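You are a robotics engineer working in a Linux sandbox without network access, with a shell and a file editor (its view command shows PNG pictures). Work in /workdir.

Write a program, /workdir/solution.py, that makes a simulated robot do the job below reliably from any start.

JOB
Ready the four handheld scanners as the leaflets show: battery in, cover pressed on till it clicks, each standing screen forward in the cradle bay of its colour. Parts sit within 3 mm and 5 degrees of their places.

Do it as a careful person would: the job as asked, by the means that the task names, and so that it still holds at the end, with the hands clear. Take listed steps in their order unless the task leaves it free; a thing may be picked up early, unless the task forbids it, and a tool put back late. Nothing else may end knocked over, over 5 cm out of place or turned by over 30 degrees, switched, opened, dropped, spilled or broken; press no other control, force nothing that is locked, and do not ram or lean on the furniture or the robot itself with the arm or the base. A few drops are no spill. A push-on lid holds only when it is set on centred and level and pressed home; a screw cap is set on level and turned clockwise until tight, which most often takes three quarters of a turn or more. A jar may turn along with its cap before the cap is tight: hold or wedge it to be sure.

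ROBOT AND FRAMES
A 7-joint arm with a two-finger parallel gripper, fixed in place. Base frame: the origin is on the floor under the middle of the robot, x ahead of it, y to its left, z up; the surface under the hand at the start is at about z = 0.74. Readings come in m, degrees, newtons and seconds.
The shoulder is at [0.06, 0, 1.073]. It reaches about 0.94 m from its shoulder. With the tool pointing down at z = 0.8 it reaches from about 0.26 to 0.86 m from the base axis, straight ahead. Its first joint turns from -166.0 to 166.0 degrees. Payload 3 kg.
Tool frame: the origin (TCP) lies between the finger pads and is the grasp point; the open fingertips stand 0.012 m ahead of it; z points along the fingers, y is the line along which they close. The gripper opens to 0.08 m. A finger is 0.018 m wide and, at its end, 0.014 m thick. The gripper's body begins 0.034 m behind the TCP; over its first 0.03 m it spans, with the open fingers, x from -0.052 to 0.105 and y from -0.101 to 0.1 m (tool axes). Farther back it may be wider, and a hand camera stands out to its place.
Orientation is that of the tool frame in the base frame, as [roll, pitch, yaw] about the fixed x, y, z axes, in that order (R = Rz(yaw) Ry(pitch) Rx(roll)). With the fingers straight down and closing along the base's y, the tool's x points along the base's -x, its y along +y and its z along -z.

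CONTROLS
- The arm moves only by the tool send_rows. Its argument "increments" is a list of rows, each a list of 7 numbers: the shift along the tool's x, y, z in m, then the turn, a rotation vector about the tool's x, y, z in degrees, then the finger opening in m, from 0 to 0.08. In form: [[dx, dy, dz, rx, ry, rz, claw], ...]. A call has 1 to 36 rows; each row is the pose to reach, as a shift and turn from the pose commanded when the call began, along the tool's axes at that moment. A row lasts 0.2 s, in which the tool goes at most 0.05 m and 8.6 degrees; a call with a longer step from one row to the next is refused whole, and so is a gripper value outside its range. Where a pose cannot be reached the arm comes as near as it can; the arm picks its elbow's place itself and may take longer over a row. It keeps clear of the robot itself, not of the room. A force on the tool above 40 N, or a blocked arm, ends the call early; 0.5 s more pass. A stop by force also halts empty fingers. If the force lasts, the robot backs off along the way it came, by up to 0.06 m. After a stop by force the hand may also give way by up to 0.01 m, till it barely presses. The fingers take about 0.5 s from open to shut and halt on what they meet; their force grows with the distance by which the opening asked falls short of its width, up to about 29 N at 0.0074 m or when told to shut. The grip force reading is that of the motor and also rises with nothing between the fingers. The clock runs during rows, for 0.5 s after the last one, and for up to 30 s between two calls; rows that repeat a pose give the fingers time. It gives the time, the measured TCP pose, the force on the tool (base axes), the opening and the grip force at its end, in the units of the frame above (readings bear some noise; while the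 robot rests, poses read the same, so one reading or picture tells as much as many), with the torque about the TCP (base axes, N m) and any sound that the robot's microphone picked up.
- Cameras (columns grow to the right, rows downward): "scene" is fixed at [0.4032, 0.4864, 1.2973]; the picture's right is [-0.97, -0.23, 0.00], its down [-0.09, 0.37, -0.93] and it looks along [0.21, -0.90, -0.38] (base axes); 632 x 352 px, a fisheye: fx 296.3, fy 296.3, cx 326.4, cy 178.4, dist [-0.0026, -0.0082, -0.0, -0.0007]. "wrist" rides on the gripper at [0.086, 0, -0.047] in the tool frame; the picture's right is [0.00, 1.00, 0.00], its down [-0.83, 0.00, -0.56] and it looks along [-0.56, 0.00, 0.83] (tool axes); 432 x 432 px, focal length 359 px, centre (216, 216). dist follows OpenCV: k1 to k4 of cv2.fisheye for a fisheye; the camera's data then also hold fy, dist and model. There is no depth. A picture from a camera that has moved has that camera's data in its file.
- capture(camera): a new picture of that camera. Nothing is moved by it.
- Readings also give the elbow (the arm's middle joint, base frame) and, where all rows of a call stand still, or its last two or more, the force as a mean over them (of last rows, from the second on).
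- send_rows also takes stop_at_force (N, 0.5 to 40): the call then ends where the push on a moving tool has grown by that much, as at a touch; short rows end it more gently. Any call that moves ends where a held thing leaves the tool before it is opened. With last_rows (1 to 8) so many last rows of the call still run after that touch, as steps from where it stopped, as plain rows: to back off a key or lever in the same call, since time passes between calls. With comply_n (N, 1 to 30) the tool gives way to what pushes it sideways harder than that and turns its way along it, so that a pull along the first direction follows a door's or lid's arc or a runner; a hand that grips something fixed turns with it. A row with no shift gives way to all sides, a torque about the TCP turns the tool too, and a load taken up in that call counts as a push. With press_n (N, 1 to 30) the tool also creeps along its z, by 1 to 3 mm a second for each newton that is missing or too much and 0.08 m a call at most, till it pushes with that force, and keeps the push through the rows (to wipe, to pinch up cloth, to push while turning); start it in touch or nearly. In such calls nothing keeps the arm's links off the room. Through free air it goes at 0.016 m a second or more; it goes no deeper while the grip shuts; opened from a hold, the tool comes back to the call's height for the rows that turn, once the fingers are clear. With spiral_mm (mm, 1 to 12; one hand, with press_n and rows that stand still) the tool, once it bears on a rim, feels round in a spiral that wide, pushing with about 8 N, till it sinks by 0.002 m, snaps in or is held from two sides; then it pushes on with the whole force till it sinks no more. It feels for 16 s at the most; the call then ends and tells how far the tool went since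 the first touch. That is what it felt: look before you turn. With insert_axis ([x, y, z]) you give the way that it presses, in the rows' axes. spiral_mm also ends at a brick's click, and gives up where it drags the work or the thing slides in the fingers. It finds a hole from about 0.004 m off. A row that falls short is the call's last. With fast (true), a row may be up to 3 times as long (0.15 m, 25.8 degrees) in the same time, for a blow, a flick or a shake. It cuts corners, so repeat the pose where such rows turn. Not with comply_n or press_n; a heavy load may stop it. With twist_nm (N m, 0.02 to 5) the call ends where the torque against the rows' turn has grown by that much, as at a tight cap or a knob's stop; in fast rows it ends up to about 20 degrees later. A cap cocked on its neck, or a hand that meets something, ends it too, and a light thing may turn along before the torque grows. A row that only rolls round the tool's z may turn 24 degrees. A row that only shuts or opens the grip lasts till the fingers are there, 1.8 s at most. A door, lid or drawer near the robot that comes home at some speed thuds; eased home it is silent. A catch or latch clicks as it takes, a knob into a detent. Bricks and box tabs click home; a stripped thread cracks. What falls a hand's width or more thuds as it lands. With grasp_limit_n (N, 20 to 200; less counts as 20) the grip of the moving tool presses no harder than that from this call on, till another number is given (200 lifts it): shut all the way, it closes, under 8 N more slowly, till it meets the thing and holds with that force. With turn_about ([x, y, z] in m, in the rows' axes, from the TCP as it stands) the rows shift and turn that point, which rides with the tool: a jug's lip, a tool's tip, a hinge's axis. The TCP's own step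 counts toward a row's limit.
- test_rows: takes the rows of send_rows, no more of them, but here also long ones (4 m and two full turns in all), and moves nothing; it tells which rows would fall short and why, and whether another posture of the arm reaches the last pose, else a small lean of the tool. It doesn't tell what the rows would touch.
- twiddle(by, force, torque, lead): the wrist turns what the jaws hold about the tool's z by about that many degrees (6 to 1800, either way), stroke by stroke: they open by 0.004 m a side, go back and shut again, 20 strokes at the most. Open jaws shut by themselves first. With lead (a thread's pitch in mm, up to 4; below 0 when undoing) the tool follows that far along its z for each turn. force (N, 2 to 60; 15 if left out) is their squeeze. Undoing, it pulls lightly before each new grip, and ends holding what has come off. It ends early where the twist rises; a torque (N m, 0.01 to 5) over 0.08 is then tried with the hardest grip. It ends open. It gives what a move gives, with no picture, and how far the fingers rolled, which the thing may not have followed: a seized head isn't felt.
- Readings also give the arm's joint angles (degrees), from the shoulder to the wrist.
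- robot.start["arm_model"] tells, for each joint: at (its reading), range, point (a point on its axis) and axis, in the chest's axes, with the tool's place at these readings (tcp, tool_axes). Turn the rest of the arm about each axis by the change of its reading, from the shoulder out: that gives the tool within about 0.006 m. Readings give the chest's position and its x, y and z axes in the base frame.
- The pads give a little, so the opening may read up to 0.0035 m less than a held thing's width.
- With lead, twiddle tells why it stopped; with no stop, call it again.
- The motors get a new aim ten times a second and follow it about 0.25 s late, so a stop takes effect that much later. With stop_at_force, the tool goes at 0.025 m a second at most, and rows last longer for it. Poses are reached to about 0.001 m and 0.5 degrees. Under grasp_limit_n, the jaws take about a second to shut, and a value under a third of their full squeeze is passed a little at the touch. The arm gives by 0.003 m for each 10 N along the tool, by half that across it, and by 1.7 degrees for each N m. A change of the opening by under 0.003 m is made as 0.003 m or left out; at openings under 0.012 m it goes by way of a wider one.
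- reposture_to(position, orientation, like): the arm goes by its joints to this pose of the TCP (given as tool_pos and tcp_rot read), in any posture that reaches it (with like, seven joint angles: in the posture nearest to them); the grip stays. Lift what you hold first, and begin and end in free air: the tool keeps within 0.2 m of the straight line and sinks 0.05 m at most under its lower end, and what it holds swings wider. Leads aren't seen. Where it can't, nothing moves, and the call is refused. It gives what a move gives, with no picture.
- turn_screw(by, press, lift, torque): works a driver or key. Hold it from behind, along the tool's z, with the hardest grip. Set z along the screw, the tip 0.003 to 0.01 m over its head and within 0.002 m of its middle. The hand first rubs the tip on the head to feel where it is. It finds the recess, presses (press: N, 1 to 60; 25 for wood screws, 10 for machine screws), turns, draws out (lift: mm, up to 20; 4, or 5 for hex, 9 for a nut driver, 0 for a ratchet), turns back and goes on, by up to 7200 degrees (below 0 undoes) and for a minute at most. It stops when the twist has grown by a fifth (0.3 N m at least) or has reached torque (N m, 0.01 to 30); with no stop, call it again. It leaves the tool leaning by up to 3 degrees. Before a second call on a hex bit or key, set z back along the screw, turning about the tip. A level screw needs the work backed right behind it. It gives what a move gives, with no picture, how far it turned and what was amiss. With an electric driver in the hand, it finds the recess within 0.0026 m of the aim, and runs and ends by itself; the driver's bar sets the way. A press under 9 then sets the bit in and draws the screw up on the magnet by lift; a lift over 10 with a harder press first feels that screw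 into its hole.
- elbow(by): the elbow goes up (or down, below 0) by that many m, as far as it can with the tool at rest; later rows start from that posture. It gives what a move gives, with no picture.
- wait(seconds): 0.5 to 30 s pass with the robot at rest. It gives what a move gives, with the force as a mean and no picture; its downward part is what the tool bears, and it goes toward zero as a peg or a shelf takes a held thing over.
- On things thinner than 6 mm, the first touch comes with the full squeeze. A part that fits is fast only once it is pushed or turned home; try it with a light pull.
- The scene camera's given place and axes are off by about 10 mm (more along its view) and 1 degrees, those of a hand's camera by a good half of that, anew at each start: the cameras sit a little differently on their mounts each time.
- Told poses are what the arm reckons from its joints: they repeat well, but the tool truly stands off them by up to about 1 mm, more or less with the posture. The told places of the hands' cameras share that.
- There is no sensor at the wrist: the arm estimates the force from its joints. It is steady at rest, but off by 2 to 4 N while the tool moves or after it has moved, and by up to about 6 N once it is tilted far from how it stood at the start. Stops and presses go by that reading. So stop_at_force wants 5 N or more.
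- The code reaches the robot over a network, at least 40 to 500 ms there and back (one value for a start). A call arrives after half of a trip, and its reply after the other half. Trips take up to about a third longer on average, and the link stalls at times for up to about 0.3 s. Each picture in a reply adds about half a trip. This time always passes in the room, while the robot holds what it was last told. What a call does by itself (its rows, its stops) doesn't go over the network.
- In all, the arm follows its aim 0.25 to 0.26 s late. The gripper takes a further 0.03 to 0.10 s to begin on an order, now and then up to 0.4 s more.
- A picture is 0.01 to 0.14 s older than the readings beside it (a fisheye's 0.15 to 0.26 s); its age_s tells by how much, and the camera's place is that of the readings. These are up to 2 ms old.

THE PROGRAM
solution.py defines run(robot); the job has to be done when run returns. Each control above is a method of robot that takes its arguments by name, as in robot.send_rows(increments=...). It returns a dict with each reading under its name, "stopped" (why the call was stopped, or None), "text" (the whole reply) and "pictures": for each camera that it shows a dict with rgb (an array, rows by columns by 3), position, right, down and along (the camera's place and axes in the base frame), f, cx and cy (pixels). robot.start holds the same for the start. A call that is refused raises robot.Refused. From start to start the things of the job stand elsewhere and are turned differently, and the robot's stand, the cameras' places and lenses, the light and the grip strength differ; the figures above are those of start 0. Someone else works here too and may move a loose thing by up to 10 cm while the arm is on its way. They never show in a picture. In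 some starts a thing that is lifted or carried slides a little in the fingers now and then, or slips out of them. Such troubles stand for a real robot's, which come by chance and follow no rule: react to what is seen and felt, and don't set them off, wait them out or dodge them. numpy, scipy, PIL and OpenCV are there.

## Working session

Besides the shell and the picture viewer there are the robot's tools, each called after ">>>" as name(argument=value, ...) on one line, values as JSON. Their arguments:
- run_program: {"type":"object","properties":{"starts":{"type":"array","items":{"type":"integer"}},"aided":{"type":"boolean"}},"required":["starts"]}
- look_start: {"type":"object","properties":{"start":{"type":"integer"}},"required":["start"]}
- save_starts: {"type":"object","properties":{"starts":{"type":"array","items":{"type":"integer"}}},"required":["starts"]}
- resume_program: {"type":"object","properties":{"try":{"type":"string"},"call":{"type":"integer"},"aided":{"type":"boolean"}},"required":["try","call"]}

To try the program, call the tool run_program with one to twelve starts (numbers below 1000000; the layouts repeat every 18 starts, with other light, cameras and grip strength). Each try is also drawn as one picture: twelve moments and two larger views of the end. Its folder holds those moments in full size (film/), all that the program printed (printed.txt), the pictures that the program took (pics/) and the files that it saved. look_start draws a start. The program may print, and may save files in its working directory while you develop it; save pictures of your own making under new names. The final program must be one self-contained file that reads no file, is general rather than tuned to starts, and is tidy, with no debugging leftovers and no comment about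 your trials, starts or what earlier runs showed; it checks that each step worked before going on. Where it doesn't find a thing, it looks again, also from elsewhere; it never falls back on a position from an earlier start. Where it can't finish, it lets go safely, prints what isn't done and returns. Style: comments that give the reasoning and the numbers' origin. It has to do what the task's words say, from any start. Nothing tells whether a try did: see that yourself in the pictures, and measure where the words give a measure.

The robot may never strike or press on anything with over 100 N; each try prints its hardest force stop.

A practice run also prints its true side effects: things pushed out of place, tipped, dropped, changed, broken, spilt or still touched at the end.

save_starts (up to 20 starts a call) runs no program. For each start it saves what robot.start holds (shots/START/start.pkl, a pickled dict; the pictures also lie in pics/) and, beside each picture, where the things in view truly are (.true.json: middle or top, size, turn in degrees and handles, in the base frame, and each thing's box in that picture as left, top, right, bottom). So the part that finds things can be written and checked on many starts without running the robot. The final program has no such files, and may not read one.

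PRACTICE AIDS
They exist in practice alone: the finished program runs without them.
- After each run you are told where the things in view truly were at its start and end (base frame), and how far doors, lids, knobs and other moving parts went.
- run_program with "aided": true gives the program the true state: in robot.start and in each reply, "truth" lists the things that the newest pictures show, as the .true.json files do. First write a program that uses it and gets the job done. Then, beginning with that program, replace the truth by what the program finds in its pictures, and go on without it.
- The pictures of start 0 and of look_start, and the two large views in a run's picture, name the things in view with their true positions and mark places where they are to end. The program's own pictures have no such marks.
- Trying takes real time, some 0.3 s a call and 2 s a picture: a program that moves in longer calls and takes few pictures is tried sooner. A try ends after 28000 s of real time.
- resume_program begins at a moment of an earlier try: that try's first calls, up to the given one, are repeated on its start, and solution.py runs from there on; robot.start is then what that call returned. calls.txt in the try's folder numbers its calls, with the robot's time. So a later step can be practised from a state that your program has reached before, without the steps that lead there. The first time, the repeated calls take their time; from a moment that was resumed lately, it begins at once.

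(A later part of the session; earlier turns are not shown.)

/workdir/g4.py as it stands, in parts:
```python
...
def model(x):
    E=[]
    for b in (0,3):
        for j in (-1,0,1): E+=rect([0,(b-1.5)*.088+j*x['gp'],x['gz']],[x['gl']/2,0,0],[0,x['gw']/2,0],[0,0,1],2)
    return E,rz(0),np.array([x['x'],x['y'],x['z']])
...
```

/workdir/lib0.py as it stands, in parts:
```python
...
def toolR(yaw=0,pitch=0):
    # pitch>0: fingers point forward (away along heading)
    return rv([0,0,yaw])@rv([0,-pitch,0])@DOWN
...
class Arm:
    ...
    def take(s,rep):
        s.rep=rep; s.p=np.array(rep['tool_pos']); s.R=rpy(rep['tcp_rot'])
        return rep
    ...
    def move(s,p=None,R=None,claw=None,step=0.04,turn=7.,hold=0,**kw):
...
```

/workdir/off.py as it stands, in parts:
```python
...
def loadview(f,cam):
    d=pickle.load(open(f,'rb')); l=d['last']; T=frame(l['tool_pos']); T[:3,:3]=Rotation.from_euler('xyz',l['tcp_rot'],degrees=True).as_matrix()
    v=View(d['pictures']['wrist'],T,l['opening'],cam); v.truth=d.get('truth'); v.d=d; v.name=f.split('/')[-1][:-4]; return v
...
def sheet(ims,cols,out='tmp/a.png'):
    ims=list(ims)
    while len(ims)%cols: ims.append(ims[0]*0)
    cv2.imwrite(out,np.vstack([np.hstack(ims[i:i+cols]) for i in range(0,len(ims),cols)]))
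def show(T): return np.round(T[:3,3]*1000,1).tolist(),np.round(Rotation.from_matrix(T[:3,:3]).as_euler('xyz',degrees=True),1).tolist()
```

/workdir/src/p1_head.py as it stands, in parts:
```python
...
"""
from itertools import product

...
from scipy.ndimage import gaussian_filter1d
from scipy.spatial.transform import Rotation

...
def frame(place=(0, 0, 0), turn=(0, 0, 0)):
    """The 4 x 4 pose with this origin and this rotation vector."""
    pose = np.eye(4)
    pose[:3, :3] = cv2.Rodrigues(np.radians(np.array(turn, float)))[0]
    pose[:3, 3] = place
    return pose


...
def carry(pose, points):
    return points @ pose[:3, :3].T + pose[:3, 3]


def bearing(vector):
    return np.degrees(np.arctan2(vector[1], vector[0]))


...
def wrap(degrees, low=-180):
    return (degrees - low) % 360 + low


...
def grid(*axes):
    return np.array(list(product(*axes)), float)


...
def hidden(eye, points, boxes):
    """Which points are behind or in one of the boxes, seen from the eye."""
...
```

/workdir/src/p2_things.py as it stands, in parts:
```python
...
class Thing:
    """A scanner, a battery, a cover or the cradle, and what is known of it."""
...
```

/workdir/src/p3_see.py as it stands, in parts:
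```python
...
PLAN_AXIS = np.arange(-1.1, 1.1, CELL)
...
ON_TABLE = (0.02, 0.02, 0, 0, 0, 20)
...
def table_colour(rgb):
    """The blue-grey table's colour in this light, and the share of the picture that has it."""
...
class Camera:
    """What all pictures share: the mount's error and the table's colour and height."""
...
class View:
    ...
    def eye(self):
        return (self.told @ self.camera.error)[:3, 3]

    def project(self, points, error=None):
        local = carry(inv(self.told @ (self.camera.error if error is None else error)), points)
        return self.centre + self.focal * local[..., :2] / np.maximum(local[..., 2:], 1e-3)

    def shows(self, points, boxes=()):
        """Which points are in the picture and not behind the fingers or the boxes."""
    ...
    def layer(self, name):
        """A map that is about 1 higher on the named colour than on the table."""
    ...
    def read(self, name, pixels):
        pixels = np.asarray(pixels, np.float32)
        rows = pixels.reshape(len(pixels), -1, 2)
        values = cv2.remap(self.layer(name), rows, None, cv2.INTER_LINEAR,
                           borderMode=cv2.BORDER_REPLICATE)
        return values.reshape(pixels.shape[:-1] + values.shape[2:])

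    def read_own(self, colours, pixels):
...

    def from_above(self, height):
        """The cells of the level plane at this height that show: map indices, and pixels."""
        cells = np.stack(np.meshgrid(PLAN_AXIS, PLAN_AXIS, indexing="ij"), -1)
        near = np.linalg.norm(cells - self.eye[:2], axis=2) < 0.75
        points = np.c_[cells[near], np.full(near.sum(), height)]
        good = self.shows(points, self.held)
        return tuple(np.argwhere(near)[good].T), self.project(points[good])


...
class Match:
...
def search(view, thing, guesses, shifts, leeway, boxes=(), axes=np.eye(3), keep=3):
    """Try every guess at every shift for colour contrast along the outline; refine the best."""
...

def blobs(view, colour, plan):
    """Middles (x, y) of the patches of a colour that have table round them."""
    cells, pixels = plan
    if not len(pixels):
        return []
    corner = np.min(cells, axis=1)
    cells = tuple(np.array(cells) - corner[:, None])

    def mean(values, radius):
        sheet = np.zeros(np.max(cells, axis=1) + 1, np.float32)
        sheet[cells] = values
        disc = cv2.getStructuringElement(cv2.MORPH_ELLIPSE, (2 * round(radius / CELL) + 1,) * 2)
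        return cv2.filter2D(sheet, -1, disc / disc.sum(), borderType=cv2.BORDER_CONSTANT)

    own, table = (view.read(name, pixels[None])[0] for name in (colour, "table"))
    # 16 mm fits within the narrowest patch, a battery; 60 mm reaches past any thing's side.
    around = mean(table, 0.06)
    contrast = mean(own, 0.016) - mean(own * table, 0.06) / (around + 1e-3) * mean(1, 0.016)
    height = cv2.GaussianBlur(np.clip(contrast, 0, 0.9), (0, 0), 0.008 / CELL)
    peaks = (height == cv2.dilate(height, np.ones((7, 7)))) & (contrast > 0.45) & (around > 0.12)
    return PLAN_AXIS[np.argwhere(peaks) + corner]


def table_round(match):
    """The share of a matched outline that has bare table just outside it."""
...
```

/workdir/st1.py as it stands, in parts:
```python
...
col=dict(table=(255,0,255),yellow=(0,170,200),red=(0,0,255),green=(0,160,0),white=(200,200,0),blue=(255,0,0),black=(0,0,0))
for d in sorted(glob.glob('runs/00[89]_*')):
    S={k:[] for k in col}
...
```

View /workdir/tmp/a.png

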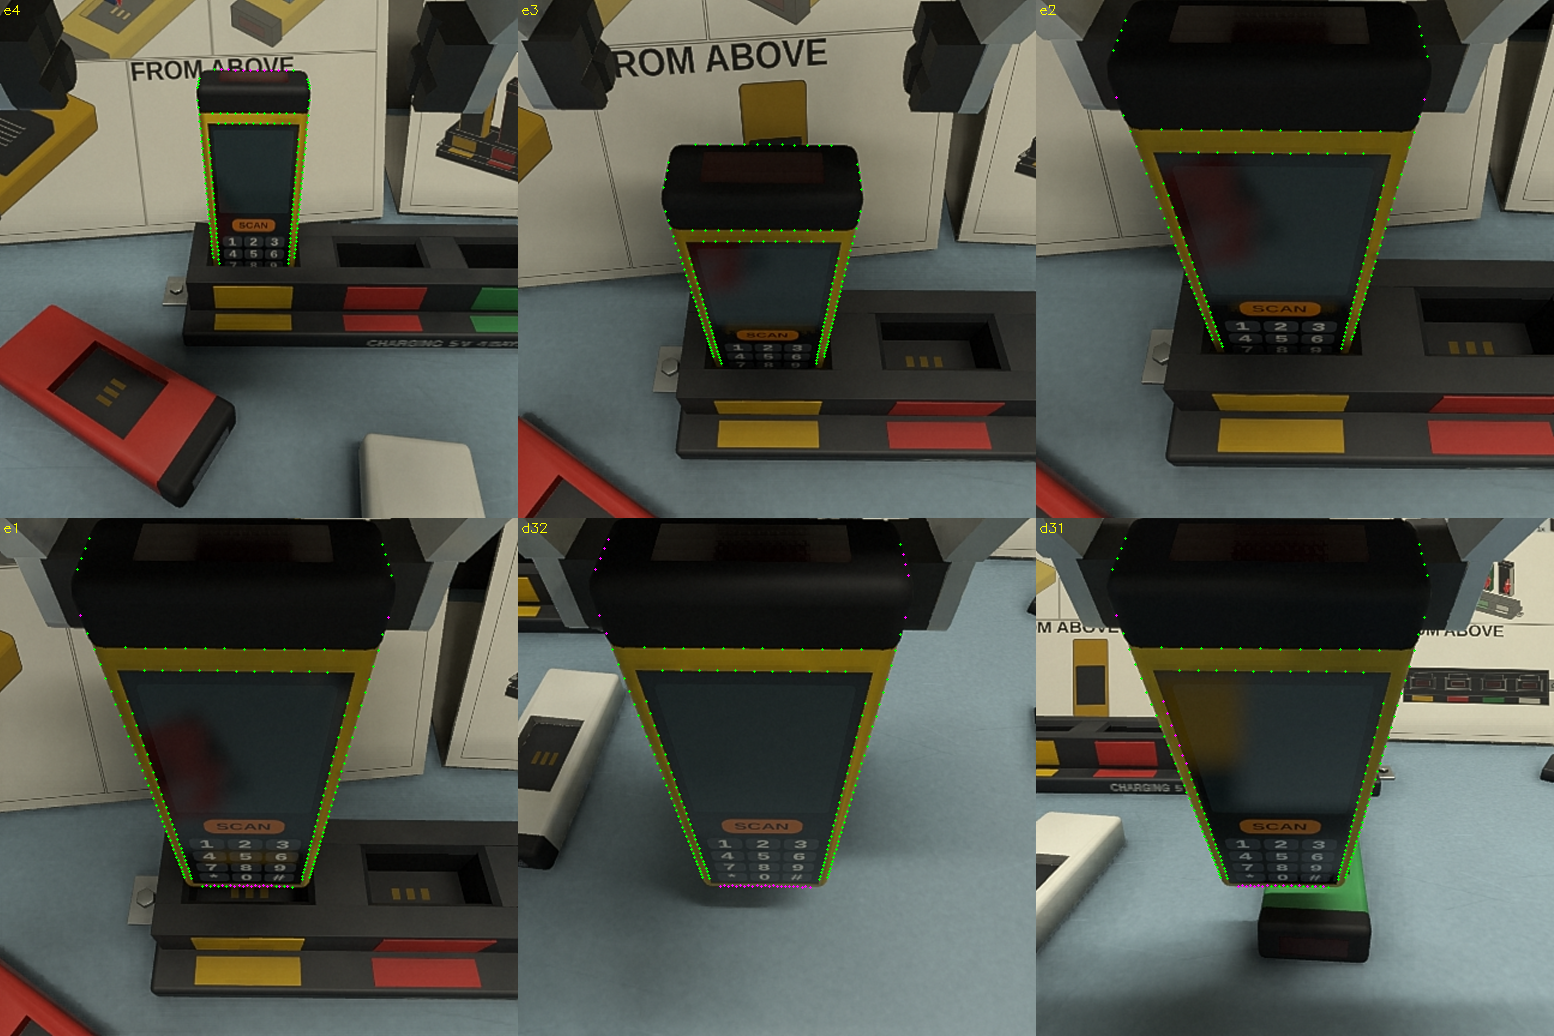

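```bash
cd /workdir && cat > src/p4_find.py <<'E'
def spot(view, model, boxes, stance=np.eye(4)):
    """Things like the model that lie on the table in this stance, as (pose, match).

    Nothing is sought behind the boxes, which are those of things already accounted for.
    """
    table = view.camera.table
    rest = -min(carry(place, grid(*zip(-half, half)))[:, 2].min()
                for place, half in model.boxes(stance))
    # A scanner's widest patch of colour is its tail; the small parts look alike end for end.
    scanner = model.kind == "scanner"
    patch = stance[:3, :3] @ (-0.05 * X if scanner else 0 * X) * [1, 1, 0]
    shifts = grid(*[np.arange(-3, 4) * 0.004] * 2, [0])
    found, taken = [], list(boxes)
    for x, y in blobs(view, model.colour):
        if hidden(view.eye, np.array([[x, y, table + 0.01]]), taken)[0]:
            continue
        guesses = [frame((x, y, table + rest), yaw * Z) @ frame(-patch) @ stance
                   for yaw in (range(0, 360, 8) if scanner else range(0, 180, 12))]
        pose, match = search(view, model, guesses, shifts, ON_TABLE, taken)
        if match and match.quality > 0.62 and match.seen > 0.55 and table_round(match) > 0.25:
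            found.append((pose, match))
            taken += model.boxes(pose)
    return found


def spot_cradle(view, cradle, boxes):
    """The best fit of the row of labels, taking each patch of paint for each of the bays."""
    table = view.camera.table
    shifts = grid(*[np.arange(-3, 4) * 0.004] * 2, [0])
    patches = [(x, y, table) for colour in COLOURS[:3] for x, y in blobs(view, colour)
               if not hidden(view.eye, np.array([[x, y, table + 0.01]]), boxes)[0]]
    # The cradle faces the robot, give or take 40 degrees. Seen aslant, a bay's two labels make
    # one patch 28 mm in front of it.
    guesses = [frame(patch, (bearing(patch) + turn) * Z) @ frame((0.028, -y, 0))
               for patch, y, turn in product(patches[:4], BAYS_Y, range(-40, 41, 2))]
    return search(view, cradle, guesses, shifts, ON_TABLE, boxes, keep=5)


def bay_colours(view, cradle):
    """For each colour, the y of the bay whose labels have it."""
    labels = grid([0], BAYS_Y, [0])[:, None] + np.concatenate(
        [label + grid([0], np.linspace(-0.018, 0.018, 5), [0])
         for label in (FLAT_LABEL, UPRIGHT_LABEL)])
    pixels = view.project(carry(cradle.pose, labels))
    shares = np.array([view.read(colour, pixels).mean(1) for colour in COLOURS])
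    return {COLOURS[row]: BAYS_Y[column]
            for row, column in zip(*linear_sum_assignment(shares, maximize=True))}


E
python3 - <<'E'
import re
s=open('/workdir/src/p3_see.py').read()
s=s.replace('''    def from_above(self, height):
        """The cells of the level plane at this height that show: map indices, and pixels."""
        cells = np.stack(np.meshgrid(PLAN_AXIS, PLAN_AXIS, indexing="ij"), -1)
        near = np.linalg.norm(cells - self.eye[:2], axis=2) < 0.75
        points = np.c_[cells[near], np.full(near.sum(), height)]
        good = self.shows(points, self.held)
        return tuple(np.argwhere(near)[good].T), self.project(points[good])
''','''    @cached_property
    def from_above(self):
        """The map cells that show, 10 mm up at the things' mid height: indices, and pixels."""
        cells = np.stack(np.meshgrid(PLAN_AXIS, PLAN_AXIS, indexing="ij"), -1)
        near = np.linalg.norm(cells - self.eye[:2], axis=2) < 0.7
        points = np.c_[cells[near], np.full(near.sum(), self.camera.table + 0.01)]
        good = self.shows(points, self.held)
        return np.argwhere(near)[good], self.project(points[good])
''')
s=s.replace('''def blobs(view, colour, plan):
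    """Middles (x, y) of the patches of a colour that have table round them."""
    cells, pixels = plan
    if not len(pixels):
        return []
    corner = np.min(cells, axis=1)
    cells = tuple(np.array(cells) - corner[:, None])
''','''def blobs(view, colour):
    """Middles (x, y) of the patches of a colour that have table round them, the widest first."""
    cells, pixels = view.from_above
    if not len(cells):
        return []
    corner = cells.min(0)
    cells = tuple((cells - corner).T)
''')
s=s.replace('''    own, table = (view.read(name, pixels[None])[0] for name in (colour, "table"))''','''    own, table = view.read(colour, pixels), view.read("table", pixels)''')
s=s.replace('''    return PLAN_AXIS[np.argwhere(peaks) + corner]''','''    return PLAN_AXIS[np.argwhere(peaks)[np.argsort(-height[peaks])] + corner]''')
s=s.replace('''        pixels = np.asarray(pixels, np.float32)
        rows = pixels.reshape(len(pixels), -1, 2)
        values = cv2.remap(self.layer(name), rows, None, cv2.INTER_LINEAR,
                           borderMode=cv2.BORDER_REPLICATE)
        return values.reshape(pixels.shape[:-1] + values.shape[2:])
''','''        """A map's values at these pixels."""
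        count = pixels.size // 2
        rows = np.resize(pixels.astype(np.float32), (count // 256 + 1, 256, 2))   # remap wants 2-D
        values = cv2.remap(self.layer(name), rows, None, cv2.INTER_LINEAR,
                           borderMode=cv2.BORDER_REPLICATE)
        depth = values.shape[2:]
        return values.reshape(-1, *depth)[:count].reshape(pixels.shape[:-1] + depth)
''')
open('/workdir/src/p3_see.py','w').write(s)
s=open('/workdir/src/p1_head.py').read()
s=s.replace('from itertools','from functools import cached_property\nfrom itertools').replace('from scipy.spatial','from scipy.optimize import linear_sum_assignment\nfrom scipy.spatial')
open('/workdir/src/p1_head.py','w').write(s)
E
cat > t2.py <<'E'
from off import *
from multiprocessing import Pool
cv2.setNumThreads(1)
def one(d):
    t0=time.time(); c=Camera(); V=[loadview(f,c) for f in sorted(glob.glob(d+'/v*.pkl'))]
    tc=[table_colour(v.rgb) for v in V]; c.white=max(tc,key=lambda x:x[1])[0]
    T={tuple(t['centre']):t for v in V for t in v.truth}; hits={k:[] for k in T}; fp=[]; CR=[]; out=[]
    cr=Thing('cradle')
    for v,(_,sh) in zip(V,tc):
        if sh<0.15: continue
        boxes=[];ms=[]
        for m in [Thing('scanner',k) for k in COLOURS]+[Thing('battery'),Thing('cover')]:
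            if m.kind=='battery':
                p,mm=spot_cradle(v,cr,boxes)
                if mm: CR.append((round(mm.quality,2),round(mm.seen,2),p,v))
            for p,mm in spot(v,m,boxes):
                boxes+=m.boxes(p); ms.append(mm)
                k=min(T,key=lambda k:np.hypot(*(p[:2,3]-k[:2]))); t=T[k]; e=np.hypot(*(p[:2,3]-k[:2]))
                dy=wrap(bearing(p[:3,0])-t['yaw']-90); dy=dy if m.kind=='scanner' else wrap(2*dy)/2
                if e<0.025 and t['name'].startswith(m.colour) and abs(dy)<12: hits[k].append((round(mm.quality,2),round(e*1000),round(dy)))
                else: fp.append((v.name,m.name,round(mm.quality,2),round(mm.seen,2),round(table_round(mm),2),p[:2,3].round(3).tolist(),round(e*1000),round(dy)))
    b=max(CR,key=lambda x:x[0]*x[1]); cr.pose=b[2]
    s=f"{d[-2:]} t={time.time()-t0:.0f} n={len(T)} share={[round(x[1],2) for x in tc]}\n   worst q {min(max([h[0] for h in H],default=0) for H in hits.values())} minhits {min(len(H) for H in hits.values())} maxerr {max(h[1] for H in hits.values() for h in H)} maxyaw {max(abs(h[2]) for H in hits.values() for h in H)} miss {[(T[k]['name'],k) for k in T if not hits[k]]} fp {fp}\n   cradle {[x[:2] for x in CR]} {show(b[2])} {list(bay_colours(b[3],cr).values())}"
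    pickle.dump((b[2],list(T.values())),open('tmp/lay%d.pkl'%(int(d[-2:])%18),'wb'))
    return s.replace('np.float64','')
if __name__=='__main__':
    with Pool(2) as p:
        for s in p.map(one,sorted(glob.glob('runs/00[89]_*'))): print(s)
E
OMP_NUM_THREADS=1 OPENBLAS_NUM_THREADS=1 python3 t2.py
```

```text
18 t=5 n=12 share=[(0.75), (0.75), (0.6), (0.61), (0.77), (0.55), (0.24), (0.0)]
   worst q 0.96 minhits 1 maxerr 5 maxyaw 1 miss [] fp [('v000', 'cover', (0.63), (0.7), np.float32(0.39), [0.387, -0.572], 364, 62), ('v060', 'cover', (0.76), (0.62), np.float32(0.33), [0.766, 0.093], 177, 3)]
   cradle [((0.35), (0.15)), ((0.83), (0.67)), ((0.93), (0.54))] ([782.8, 96.8, 740.0], [0.0, 0.0, -0.1]) [0.132, 0.044, -0.044, -0.132]
19 t=5 n=12 share=[(0.83), (0.68), (0.58), (0.71), (0.79), (0.47), (0.58), (0.79)]
   worst q 0.92 minhits 1 maxerr 4 maxyaw 1 miss [] fp [('v040', 'cover', (0.71), (1.0), np.float32(0.33), [0.841, 0.106], 132, 28)]
   cradle [((0.94), (0.45)), ((0.93), (0.77)), ((1.0), (0.18)), ((0.53), (0.13))] ([780.9, -52.3, 740.0], [0.0, 0.0, -0.6]) [0.132, 0.044, -0.044, -0.132]
20 t=5 n=12 share=[(0.03), (0.27), (0.58), (0.8), (0.7), (0.68), (0.71), (0.5)]
   worst q 0.8 minhits 1 maxerr 10 maxyaw 1 miss [] fp [('v100', 'cover', (0.64), (0.55), np.float32(0.9), [0.411, 0.229], 44, -90), ('v120', 'cover', (0.72), (0.68), np.float32(0.75), [0.328, 0.681], 39, 1)]
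   cradle [((0.23), (0.06)), ((0.92), (0.5)), ((0.91), (0.65)), ((0.35), (0.3))] ([556.2, 620.3, 740.0], [0.0, 0.0, 45.5]) [0.132, 0.044, -0.044, -0.132]
21 t=5 n=12 share=[(0.66), (0.71), (0.63), (0.65), (0.78), (0.56), (0.26), (0.0)]
   worst q 0.78 minhits 1 maxerr 8 maxyaw 1 miss [] fp [('v000', 'yellow scanner', (0.77), (0.63), np.float32(0.79), [0.47, -0.117], 10, 179), ('v040', 'cover', (0.63), (0.55), np.float32(0.32), [0.764, 0.163], 160, -75), ('v060', 'red scanner', (0.69), (0.6), np.float32(1.0), [0.461, 0.386], 13, -180)]
   cradle [((0.93), (0.5)), ((0.93), (0.73))] ([778.8, 153.2, 740.0], [0.0, 0.0, 0.0]) [0.132, 0.044, -0.044, -0.132]
22 t=5 n=12 share=[(0.03), (0.29), (0.65), (0.8), (0.66), (0.69), (0.79), (0.53)]
   worst q 0.88 minhits 1 maxerr 11 maxyaw 1 miss [] fp [('v080', 'white scanner', (0.89), (0.59), np.float32(0.83), [0.43, 0.537], 13, -180)]
   cradle [((0.36), (0.17)), ((0.97), (0.6)), ((1.0), (0.5)), ((0.38), (0.12))] ([580.6, 588.6, 740.0], [0.0, 0.0, 45.0]) [0.132, 0.044, -0.044, -0.132]
23 t=5 n=12 share=[(0.02), (0.25), (0.6), (0.85), (0.72), (0.72), (0.78), (0.56)]
   worst q 0.84 minhits 1 maxerr 15 maxyaw 1 miss [] fp []
   cradle [((0.12), (0.95)), ((0.95), (0.48)), ((0.94), (0.67))] ([552.0, 632.6, 740.0], [0.0, 0.0, 44.5]) [0.132, 0.044, -0.044, -0.132]
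24 t=5 n=12 share=[(0.77), (0.77), (0.6), (0.59), (0.76), (0.55), (0.25), (0.03)]
   worst q 0.98 minhits 2 maxerr 9 maxyaw 1 miss [] fp [('v000', 'cover', (0.64), (0.73), np.float32(0.37), [0.39, -0.564], 371, -75), ('v040', 'white scanner', (0.8), (0.82), np.float32(0.89), [0.64, 0.176], 12, -180), ('v040', 'cover', (0.66), (1.0), np.float32(0.4), [0.82, -0.054], 161, -65), ('v040', 'cover', (0.71), (0.61), np.float32(1.0), [0.579, 0.176], 55, -89), ('v060', 'green scanner', (0.64), (0.65), np.float32(0.77), [0.629, -0.027], 18, 180), ('v060', 'cover', (0.71), (0.61), np.float32(0.45), [0.748, 0.09], 127, 89)]
   cradle [((0.96), (0.65)), ((1.0), (0.57))] ([779.3, 106.9, 740.0], [0.0, 0.0, -0.5]) [0.132, 0.044, -0.044, -0.132]
25 t=5 n=12 share=[(0.03), (0.29), (0.62), (0.78), (0.68), (0.69), (0.77), (0.52)]
   worst q 0.98 minhits 1 maxerr 7 maxyaw 1 miss [] fp [('v080', 'white scanner', (0.65), (0.68), np.float32(0.25), [0.749, 0.609], 228, -121)]
   cradle [((0.31), (0.27)), ((0.96), (0.62)), ((1.0), (0.5))] ([588.7, 592.8, 740.0], [0.0, 0.0, 44.8]) [0.132, 0.044, -0.044, -0.132]
26 t=6 n=12 share=[(0.74), (0.75), (0.62), (0.63), (0.72), (0.56), (0.23), (0.03)]
   worst q 0.89 minhits 1 maxerr 7 maxyaw 3 miss [] fp [('v060', 'cover', (0.77), (0.59), np.float32(0.33), [0.758, 0.092], 175, 8)]
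   cradle [((0.8), (0.7)), ((0.83), (0.57)), ((0.41), (0.13))] ([776.2, 95.3, 740.0], [0.0, 0.0, -0.7]) [0.132, 0.044, -0.044, -0.132]
27 t=6 n=12 share=[(0.75), (0.68), (0.56), (0.61), (0.74), (0.51), (0.21), (0.0)]
   worst q 0.95 minhits 1 maxerr 7 maxyaw 1 miss [] fp [('v000', 'cover', (0.73), (0.71), np.float32(0.43), [0.549, -0.622], 292, 81), ('v040', 'red scanner', (0.72), (0.59), np.float32(0.82), [0.527, 0.201], 9, -180), ('v040', 'cover', (1.0), (0.73), np.float32(0.37), [1.11, 0.064], 419, 40)]
   cradle [((0.47), (0.14)), ((0.96), (0.43)), ((0.87), (0.85)), ((0.92), (0.68))] ([782.0, 49.8, 740.0], [0.0, 0.0, 0.5]) [0.132, 0.044, -0.044, -0.132]
28 t=6 n=12 share=[(0.73), (0.65), (0.55), (0.57), (0.76), (0.51), (0.2), (0.0)]
   worst q 0.98 minhits 1 maxerr 7 maxyaw 1 miss [] fp [('v000', 'cover', (0.78), (0.64), np.float32(0.45), [0.542, -0.621], 282, -54), ('v020', 'cover', (0.77), (0.61), np.float32(0.38), [0.817, -0.096], 158, -37), ('v040', 'cover', (0.64), (0.77), np.float32(0.86), [0.688, -0.246], 49, -90)]
   cradle [((0.97), (0.9)), ((0.99), (0.71))] ([775.4, 47.4, 740.0], [0.0, 0.0, 0.5]) [0.132, 0.044, -0.044, -0.132]
29 t=6 n=12 share=[(0.79), (0.65), (0.53), (0.62), (0.75), (0.49), (0.18), (0.0)]
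   worst q 0.93 minhits 1 maxerr 9 maxyaw 1 miss [] fp [('v000', 'white scanner', (0.66), (0.6), np.float32(0.82), [0.911, -0.475], 215, -127), ('v020', 'cover', (0.63), (0.75), np.float32(0.25), [0.769, -0.086], 146, -2), ('v040', 'white scanner', (0.73), (1.0), np.float32(1.0), [0.522, 0.054], 10, -180), ('v060', 'cover', (0.7), (0.57), np.float32(0.41), [0.771, -0.01], 150, -8), ('v060', 'cover', (0.63), (0.75), np.float32(0.32), [0.771, 0.083], 196, 33)]
   cradle [((0.64), (0.06)), ((0.92), (0.52)), ((0.88), (1.0)), ((0.94), (0.47)), ((0.27), (0.34))] ([787.1, -1.7, 740.0], [0.0, 0.0, 0.2]) [0.132, 0.044, -0.044, -0.132]
30 t=7 n=12 share=[(0.75), (0.66), (0.53), (0.58), (0.76), (0.5), (0.21), (0.0)]
   worst q 0 minhits 0 maxerr 16 maxyaw 5 miss [('yellow handheld scanner', (0.534, 0.012, 0.752)), ('red handheld scanner', (0.625, 0.179, 0.752)), ('black battery cover', (0.574, -0.237, 0.746)), ('black battery cover', (0.398, -0.028, 0.746))] fp [('v000', 'cover', (0.71), (0.7), np.float32(0.31), [0.548, -0.62], 276, 24), ('v020', 'cover', (0.66), (0.64), np.float32(0.44), [0.807, -0.098], 111, -68), ('v040', 'cover', (0.69), (0.55), np.float32(0.29), [0.752, -0.198], 13, 0), ('v080', 'red scanner', (0.67), (0.57), np.float32(0.75), [0.645, 0.178], 20, 179)]
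   cradle [((0.45), (0.07)), ((0.69), (0.48)), ((0.63), (0.87)), ((0.67), (0.74))] ([768.0, 47.0, 740.0], [0.0, 0.0, -0.2]) [0.132, 0.044, -0.044, -0.132]
31 t=6 n=12 share=[(0.8), (0.68), (0.55), (0.61), (0.75), (0.5), (0.2), (0.04)]
   worst q 0 minhits 0 maxerr 14 maxyaw 1 miss [('white handheld scanner', (0.42, 0.177, 0.752))] fp [('v020', 'cover', (0.65), (1.0), np.float32(0.29), [0.85, -0.151], 146, 73), ('v060', 'yellow scanner', (0.67), (0.58), np.float32(1.0), [0.616, -0.037], 12, 180), ('v060', 'white scanner', (0.85), (0.7), np.float32(1.0), [0.421, 0.182], 5, 180), ('v060', 'cover', (0.63), (0.73), np.float32(0.46), [0.753, -0.016], 149, 77), ('v080', 'white scanner', (0.91), (0.57), np.float32(0.82), [0.411, 0.174], 10, 180)]
   cradle [((0.32), (0.18)), ((0.91), (0.46)), ((0.91), (1.0)), ((1.0), (0.52))] ([787.4, 2.0, 740.0], [0.0, 0.0, -1.3]) [0.132, 0.044, -0.044, -0.132]
32 t=6 n=12 share=[(0.73), (0.69), (0.58), (0.56), (0.74), (0.52), (0.22), (0.0)]
   worst q 0 minhits 0 maxerr 13 maxyaw 1 miss [('green handheld scanner', (0.423, -0.005, 0.752))] fp [('v020', 'cover', (0.66), (0.77), np.float32(0.58), [0.763, -0.069], 129, -2), ('v020', 'cover', (0.62), (0.68), np.float32(0.57), [0.753, -0.014], 147, 89)]
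   cradle [((1.0), (0.26)), ((0.89), (0.8)), ((0.92), (0.75)), ((0.87), (0.05)), ((0.25), (0.25))] ([782.9, 88.8, 740.0], [0.0, 0.0, -0.2]) [0.132, 0.044, -0.044, -0.132]
33 t=6 n=12 share=[(0.75), (0.7), (0.54), (0.54), (0.76), (0.56), (0.24), (0.0)]
   worst q 0 minhits 0 maxerr 7 maxyaw 1 miss [('black battery cover', (0.382, -0.159, 0.746))] fp [('v020', 'cover', (0.69), (0.73), np.float32(0.59), [0.768, -0.054], 168, 21)]
   cradle [((0.54), (0.16)), ((0.87), (0.74)), ((0.93), (0.81)), ((1.0), (0.09)), ((0.29), (0.07))] ([780.5, 98.4, 740.0], [0.0, 0.0, -0.4]) [0.132, 0.044, -0.044, -0.132]
34 t=5 n=12 share=[(0.04), (0.32), (0.65), (0.76), (0.62), (0.68), (0.75), (0.47)]
   worst q 0.92 minhits 1 maxerr 11 maxyaw 3 miss [] fp [('v080', 'cover', (0.82), (0.79), np.float32(0.31), [0.545, 0.612], 166, 31), ('v120', 'white scanner', (0.68), (0.58), np.float32(0.96), [0.409, 0.933], 186, -36)]
   cradle [((0.33), (0.22)), ((0.84), (0.81)), ((0.89), (0.39)), ((0.28), (0.37))] ([628.1, 554.5, 740.0], [0.0, 0.0, 45.7]) [0.132, 0.044, -0.044, -0.132]
35 t=6 n=12 share=[(0.77), (0.59), (0.49), (0.61), (0.69), (0.45), (0.17), (0.1)]
   worst q 0.87 minhits 1 maxerr 11 maxyaw 1 miss [] fp [('v040', 'green scanner', (0.79), (0.58), np.float32(0.81), [0.647, -0.241], 21, 180), ('v060', 'battery', (0.92), (0.62), np.float32(0.68), [0.468, -0.026], 6, -89), ('v060', 'cover', (0.69), (0.66), np.float32(0.27), [0.811, 0.103], 166, -10)]
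   cradle [((0.84), (0.72)), ((0.85), (0.91)), ((0.96), (0.48))] ([773.8, -43.3, 740.0], [0.0, 0.0, 0.6]) [0.132, 0.044, -0.044, -0.132]
```

```bash
cd /workdir && cat > t3.py <<'E'
from off import *
ims=[]
for d in sorted(glob.glob('runs/00[89]_*')):
    c=Camera(); V=[loadview(f,c) for f in sorted(glob.glob(d+'/v*.pkl'))]
    c.white=max([table_colour(v.rgb) for v in V],key=lambda x:x[1])[0]
    cr,T=pickle.load(open('tmp/lay%d.pkl'%(int(d[-2:])%18),'rb'))
    xs=np.arange(0.25,-0.5,-0.003); ys=np.arange(0.7,-0.7,-0.003)
    P=carry(cr,grid(xs,ys,[0])); best=np.full(len(P),9.); im=np.zeros((len(P),3))
    for v in V:
        uv=v.project(P); ok=v.shows(P); cost=np.abs(uv[:,0]-216)/216; ok&=cost<best
        best[ok]=cost[ok]; im[ok]=v.read('rgb',uv[ok])*130/c.white[1]
    im=np.ascontiguousarray(np.clip(im,0,255).reshape(len(xs),len(ys),3)[:,:,::-1].astype(np.uint8))
    cv2.line(im,(0,67),(466,67),(0,0,255)); cv2.putText(im,str(int(d[-2:])%18),(3,240),0,.6,(0,255,255),2)
    R=carry(inv(cr),np.array([[0.06,0,0]]))[0]
    cv2.circle(im,(int((0.7-R[1])/0.003),int((0.25-R[0])/0.003)),int(0.785/0.003),(255,0,255))
    ims.append(im)
sheet(ims,4)
E
python3 t3.py
```

```text
(no output)
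```

View /workdir/tmp/a.png

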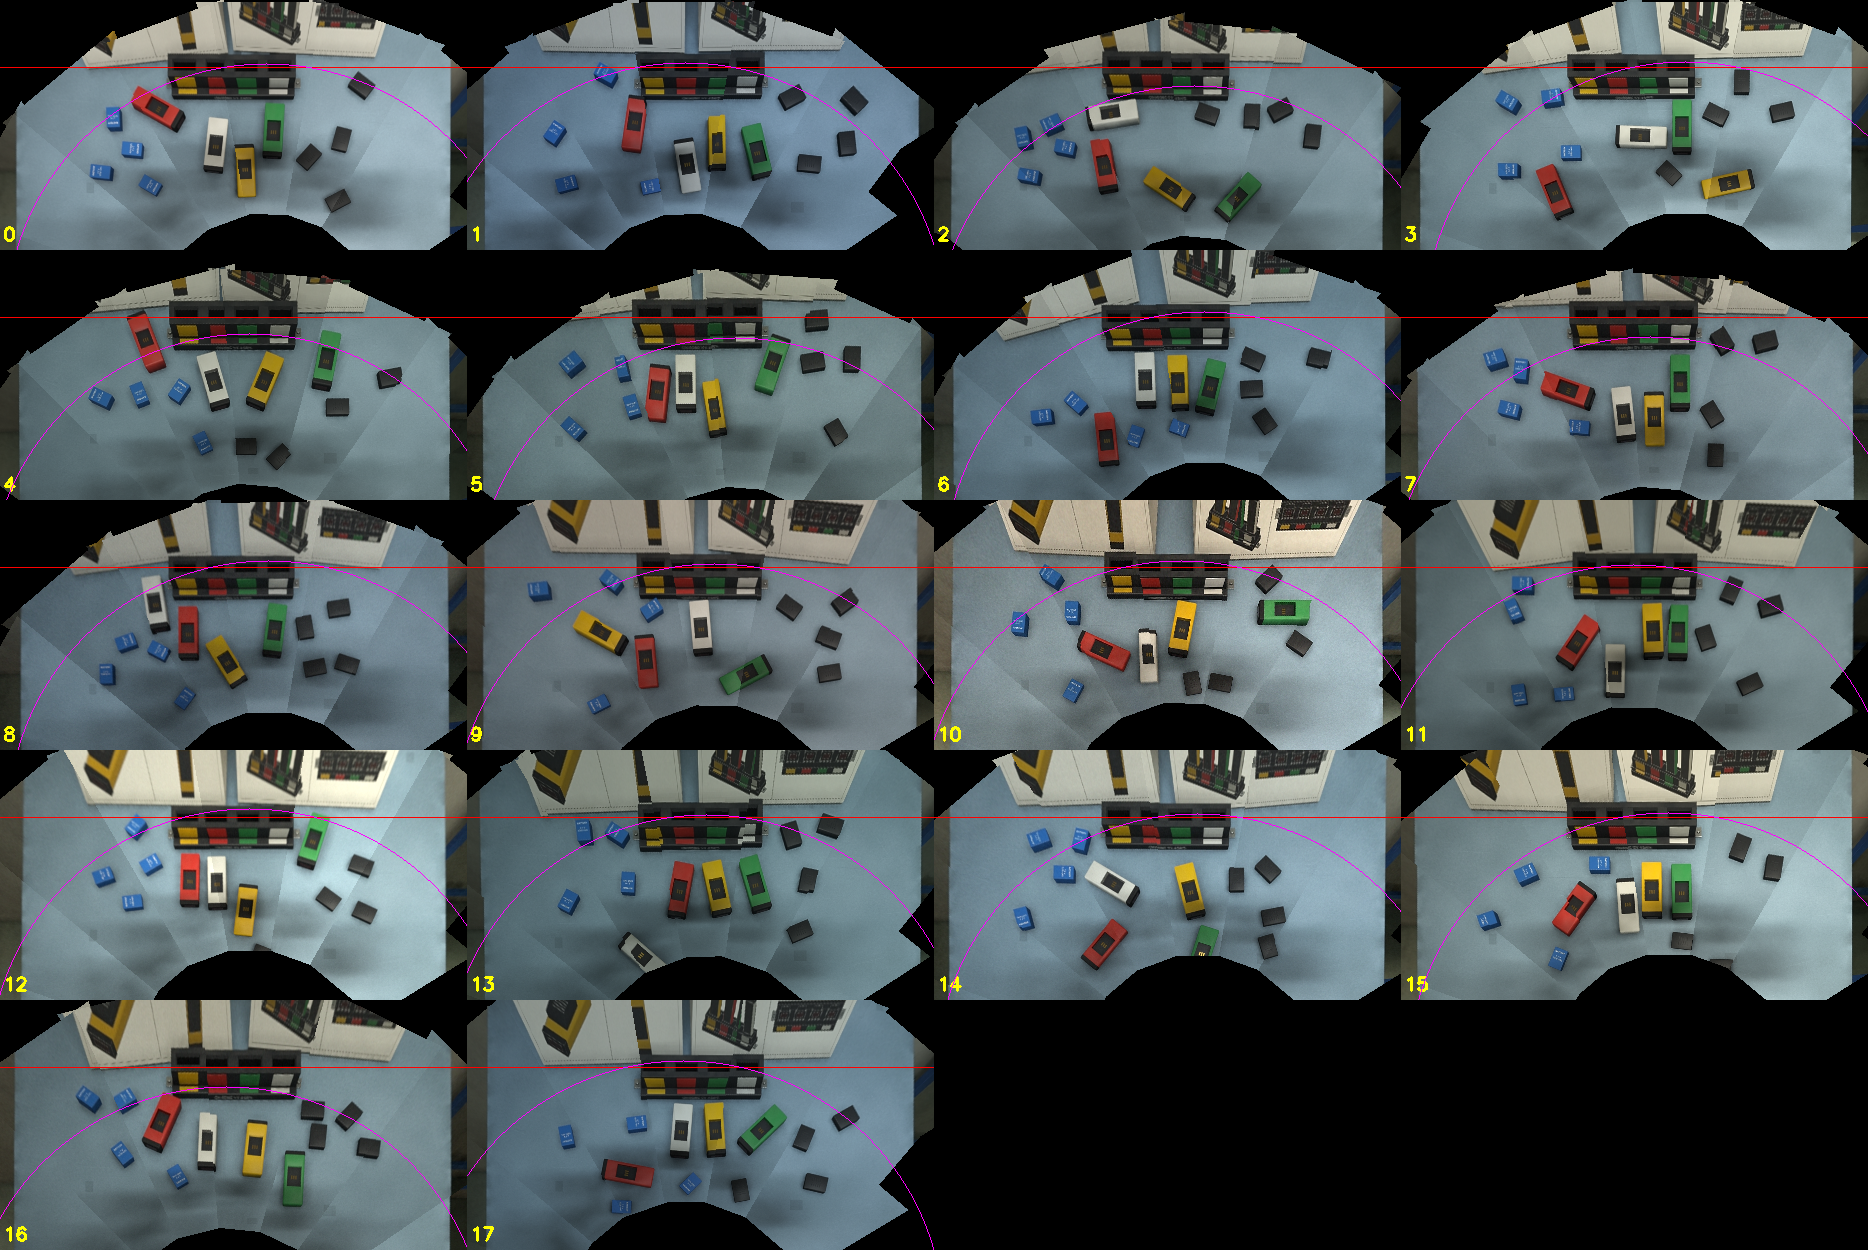

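```bash
cd /workdir && cat > t4.py <<'E'
from off import *
def span(p,yaw,pitch):
    z=frame(turn=yaw*Z)[:3,:3]@[np.sin(np.radians(pitch)),0,-np.cos(np.radians(pitch))]
    d=p-0.207*z-[0.06,0,1.073]; a=d@z; b=np.linalg.norm(d-a*z); return np.hypot(a,b-0.088)
for L in range(18):
    cr,T=pickle.load(open(f'tmp/lay{L}.pkl','rb')); yaw=bearing(cr[:3,0]); o=[]
    for y in BAYS_Y:
        p=carry(cr,np.array([0.009,y,0.091+0.06])); o.append(min([q for q in range(0,60,2) if max(span(p,yaw,q),span(p+0.05*Z,yaw,q))<0.708]))
    print(L,o,end='; ')
E
python3 t4.py; cat > e8.py <<'E'
def run(robot):
    a=Arm(robot); first=True
    for r in (0.42,0.5,0.58,0.66):
      line=[]
      for rel in (-90,-45,-20,-8,0,20,45,90,135,180):
        a.move([0.06+r,0,0.92],toolR(rel,0)); 
        a.take(robot.elbow(by=0.2))
        rows=[]
        for z,pitch in [(0.755,0)]+[(0.755+0.145*min(1,k/6),55*k/11) for k in range(1,12)]:
            p=np.array([0.06+r,0,z]); R=toolR(rel,pitch)
            rows.append([*map(float,a.R.T@(p-a.p)),*map(float,Rot.from_matrix(a.R.T@R).as_rotvec(degrees=True)),0.08])
        t=robot.test_rows(increments=rows)
        if first: print(t); first=False
        print(r,rel,t['text'][:150].replace('\n',' | '))
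      for rel in (90,0): a.move([0.06+r,0,0.92],toolR(rel,0))
E
sed 's/^        print(.mv.*$/        pass/' lib0.py > solution.py; cat e8.py >> solution.py
```

```text
0 [0, 0, 0, 0]; 1 [0, 0, 0, 0]; 2 [10, 6, 4, 4]; 3 [0, 0, 0, 0]; 4 [6, 2, 2, 2]; 5 [14, 8, 4, 4]; 6 [0, 0, 0, 0]; 7 [10, 6, 4, 4]; 8 [0, 0, 0, 0]; 9 [0, 0, 0, 0]; 10 [0, 0, 0, 0]; 11 [0, 0, 0, 0]; 12 [0, 0, 0, 0]; 13 [0, 0, 0, 0]; 14 [0, 0, 0, 0]; 15 [0, 0, 0, 0]; 16 [6, 4, 4, 8]; 17 [0, 0, 0, 0]; 
```

>>> run_program(starts=[0], aided=true)

```text
start 0: the program ran to its end; ended at 142 s after 128 calls; force stops 0; side effects: none; picture: runs/010_start0/film.png
truly, at the start (base frame, m): yellow handheld scanner middle [0.513, 0.062, 0.752], turned -88.0 degrees; blue battery middle [0.507, 0.487, 0.748], turned -6.0 degrees; red handheld scanner middle [0.691, 0.319, 0.752], turned 150.0 degrees; blue battery middle [0.664, 0.45, 0.748], turned 92.0 degrees; green handheld scanner middle [0.628, -0.019, 0.752], turned 87.0 degrees; blue battery middle [0.47, 0.343, 0.748], turned 150.0 degrees; white handheld scanner middle [0.586, 0.15, 0.752], turned 84.0 degrees; blue battery middle [0.574, 0.396, 0.748], turned 175.0 degrees; black battery cover middle [0.429, -0.211, 0.746], turned 28.0 degrees; black battery cover middle [0.609, -0.221, 0.746], turned -104.0 degrees; black battery cover middle [0.557, -0.125, 0.746], turned -132.0 degrees; black battery cover middle [0.767, -0.279, 0.746], turned -38.0 degrees
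truly, at the end (base frame, m): yellow handheld scanner middle [0.513, 0.062, 0.752], turned -88.0 degrees; blue battery middle [0.507, 0.487, 0.748], turned -6.0 degrees; red handheld scanner middle [0.691, 0.319, 0.752], turned 150.0 degrees; blue battery middle [0.664, 0.45, 0.748], turned 92.0 degrees; green handheld scanner middle [0.628, -0.019, 0.752], turned 87.0 degrees; blue battery middle [0.47, 0.343, 0.748], turned 150.0 degrees; white handheld scanner middle [0.586, 0.15, 0.752], turned 84.0 degrees; blue battery middle [0.574, 0.396, 0.748], turned 175.0 degrees; black battery cover middle [0.429, -0.211, 0.746], turned 28.0 degrees; black battery cover middle [0.609, -0.221, 0.746], turned -104.0 degrees; black battery cover middle [0.557, -0.125, 0.746], turned -132.0 degrees; black battery cover middle [0.767, -0.279, 0.746], turned -38.0 degrees; leaflet middle [0.96, -0.115, 0.873], turned -93.0 degrees; leaflet middle [0.938, 0.335, 0.873], turned -83.0 degrees
28, -0.019, 0.752], 'size': [0.056, 0.15, 0.024], 'yaw': 87.0, 'tilt': 0, 'foot_top_z': [0.74, 0.764]}, {'name': 'blue battery', 'centre': [0.47, 0.343, 0.748], 'size': [0.038, 0.058, 0.017], 'yaw': 150.0, 'tilt': 0, 'foot_top_z': [0.74, 0.757]}, {'name': 'white handheld scanner', 'centre': [0.586, 0.15, 0.752], 'size': [0.056, 0.15, 0.024], 'yaw': 84.0, 'tilt': 0, 'foot_top_z': [0.74, 0.764]}, {'name': 'blue battery', 'centre': [0.574, 0.396, 0.748], 'size': [0.038, 0.058, 0.017], 'yaw': 175.0, 'tilt': 0, 'foot_top_z': [0.74, 0.757]}, {'name': 'black battery cover', 'centre': [0.429, -0.211, 0.746], 'size': [0.046, 0.066, 0.013], 'yaw': 28.0, 'tilt': 0, 'foot_top_z': [0.74, 0.753]}, {'name': 'black battery cover', 'centre': [0.609, -0.221, 0.746], 'size': [0.046, 0.066, 0.013], 'yaw': -104.0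, 'tilt': 0, 'foot_top_z': [0.74, 0.753]}, {'name': 'black battery cover', 'centre': [0.557, -0.125, 0.746], 'size': [0.046, 0.066, 0.013], 'yaw': -132.0, 'tilt': 0, 'foot_top_z': [0.74, 0.753]}, {'name': 'black battery cover', 'centre': [0.767, -0.279, 0.746], 'size': [0.046, 0.066, 0.013], 'yaw': -38.0, 'tilt': 0, 'foot_top_z': [0.74, 0.753]}], 'pictures': {}}
0.42 -90 every row is in reach
0.42 -45 every row is in reach
0.42 -20 every row is in reach
0.42 -8 every row is in reach
0.42 0 every row is in reach
0.42 20 every row is in reach
0.42 45 every row is in reach
0.42 90 every row is in reach
0.42 135 every row is in reach
0.42 180 every row is in reach
0.5 -90 every row is in reach
0.5 -45 every row is in reach
0.5 -20 every row is in reach
0.5 -8 every row is in reach
0.5 0 every row is in reach
0.5 20 every row is in reach
0.5 45 every row is in reach
0.5 90 every row is in reach
0.5 135 every row is in reach
0.5 180 every row is in reach
0.58 -90 every row is in reach
0.58 -45 every row is in reach
0.58 -20 every row is in reach
0.58 -8 every row is in reach
0.58 0 every row is in reach
0.58 20 every row is in reach
0.58 45 every row is in reach
0.58 90 every row is in reach
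0.58 135 every row is in reach
0.58 180 every row is in reach
0.66 -90 every row is in reach
0.66 -45 every row is in reach
0.66 -20 every row is in reach
0.66 -8 every row is in reach
0.66 0 every row is in reach
0.66 20 every row is in reach
0.66 45 every row is in reach
0.66 90 every row is in reach
0.66 135 every row is in reach
0.66 180 would fall short: row 10, 11, 12 (row 10: the arm is stretched; short by 0.003 m and 6.0 degrees; no clear posture reaches the last pose from here)
```

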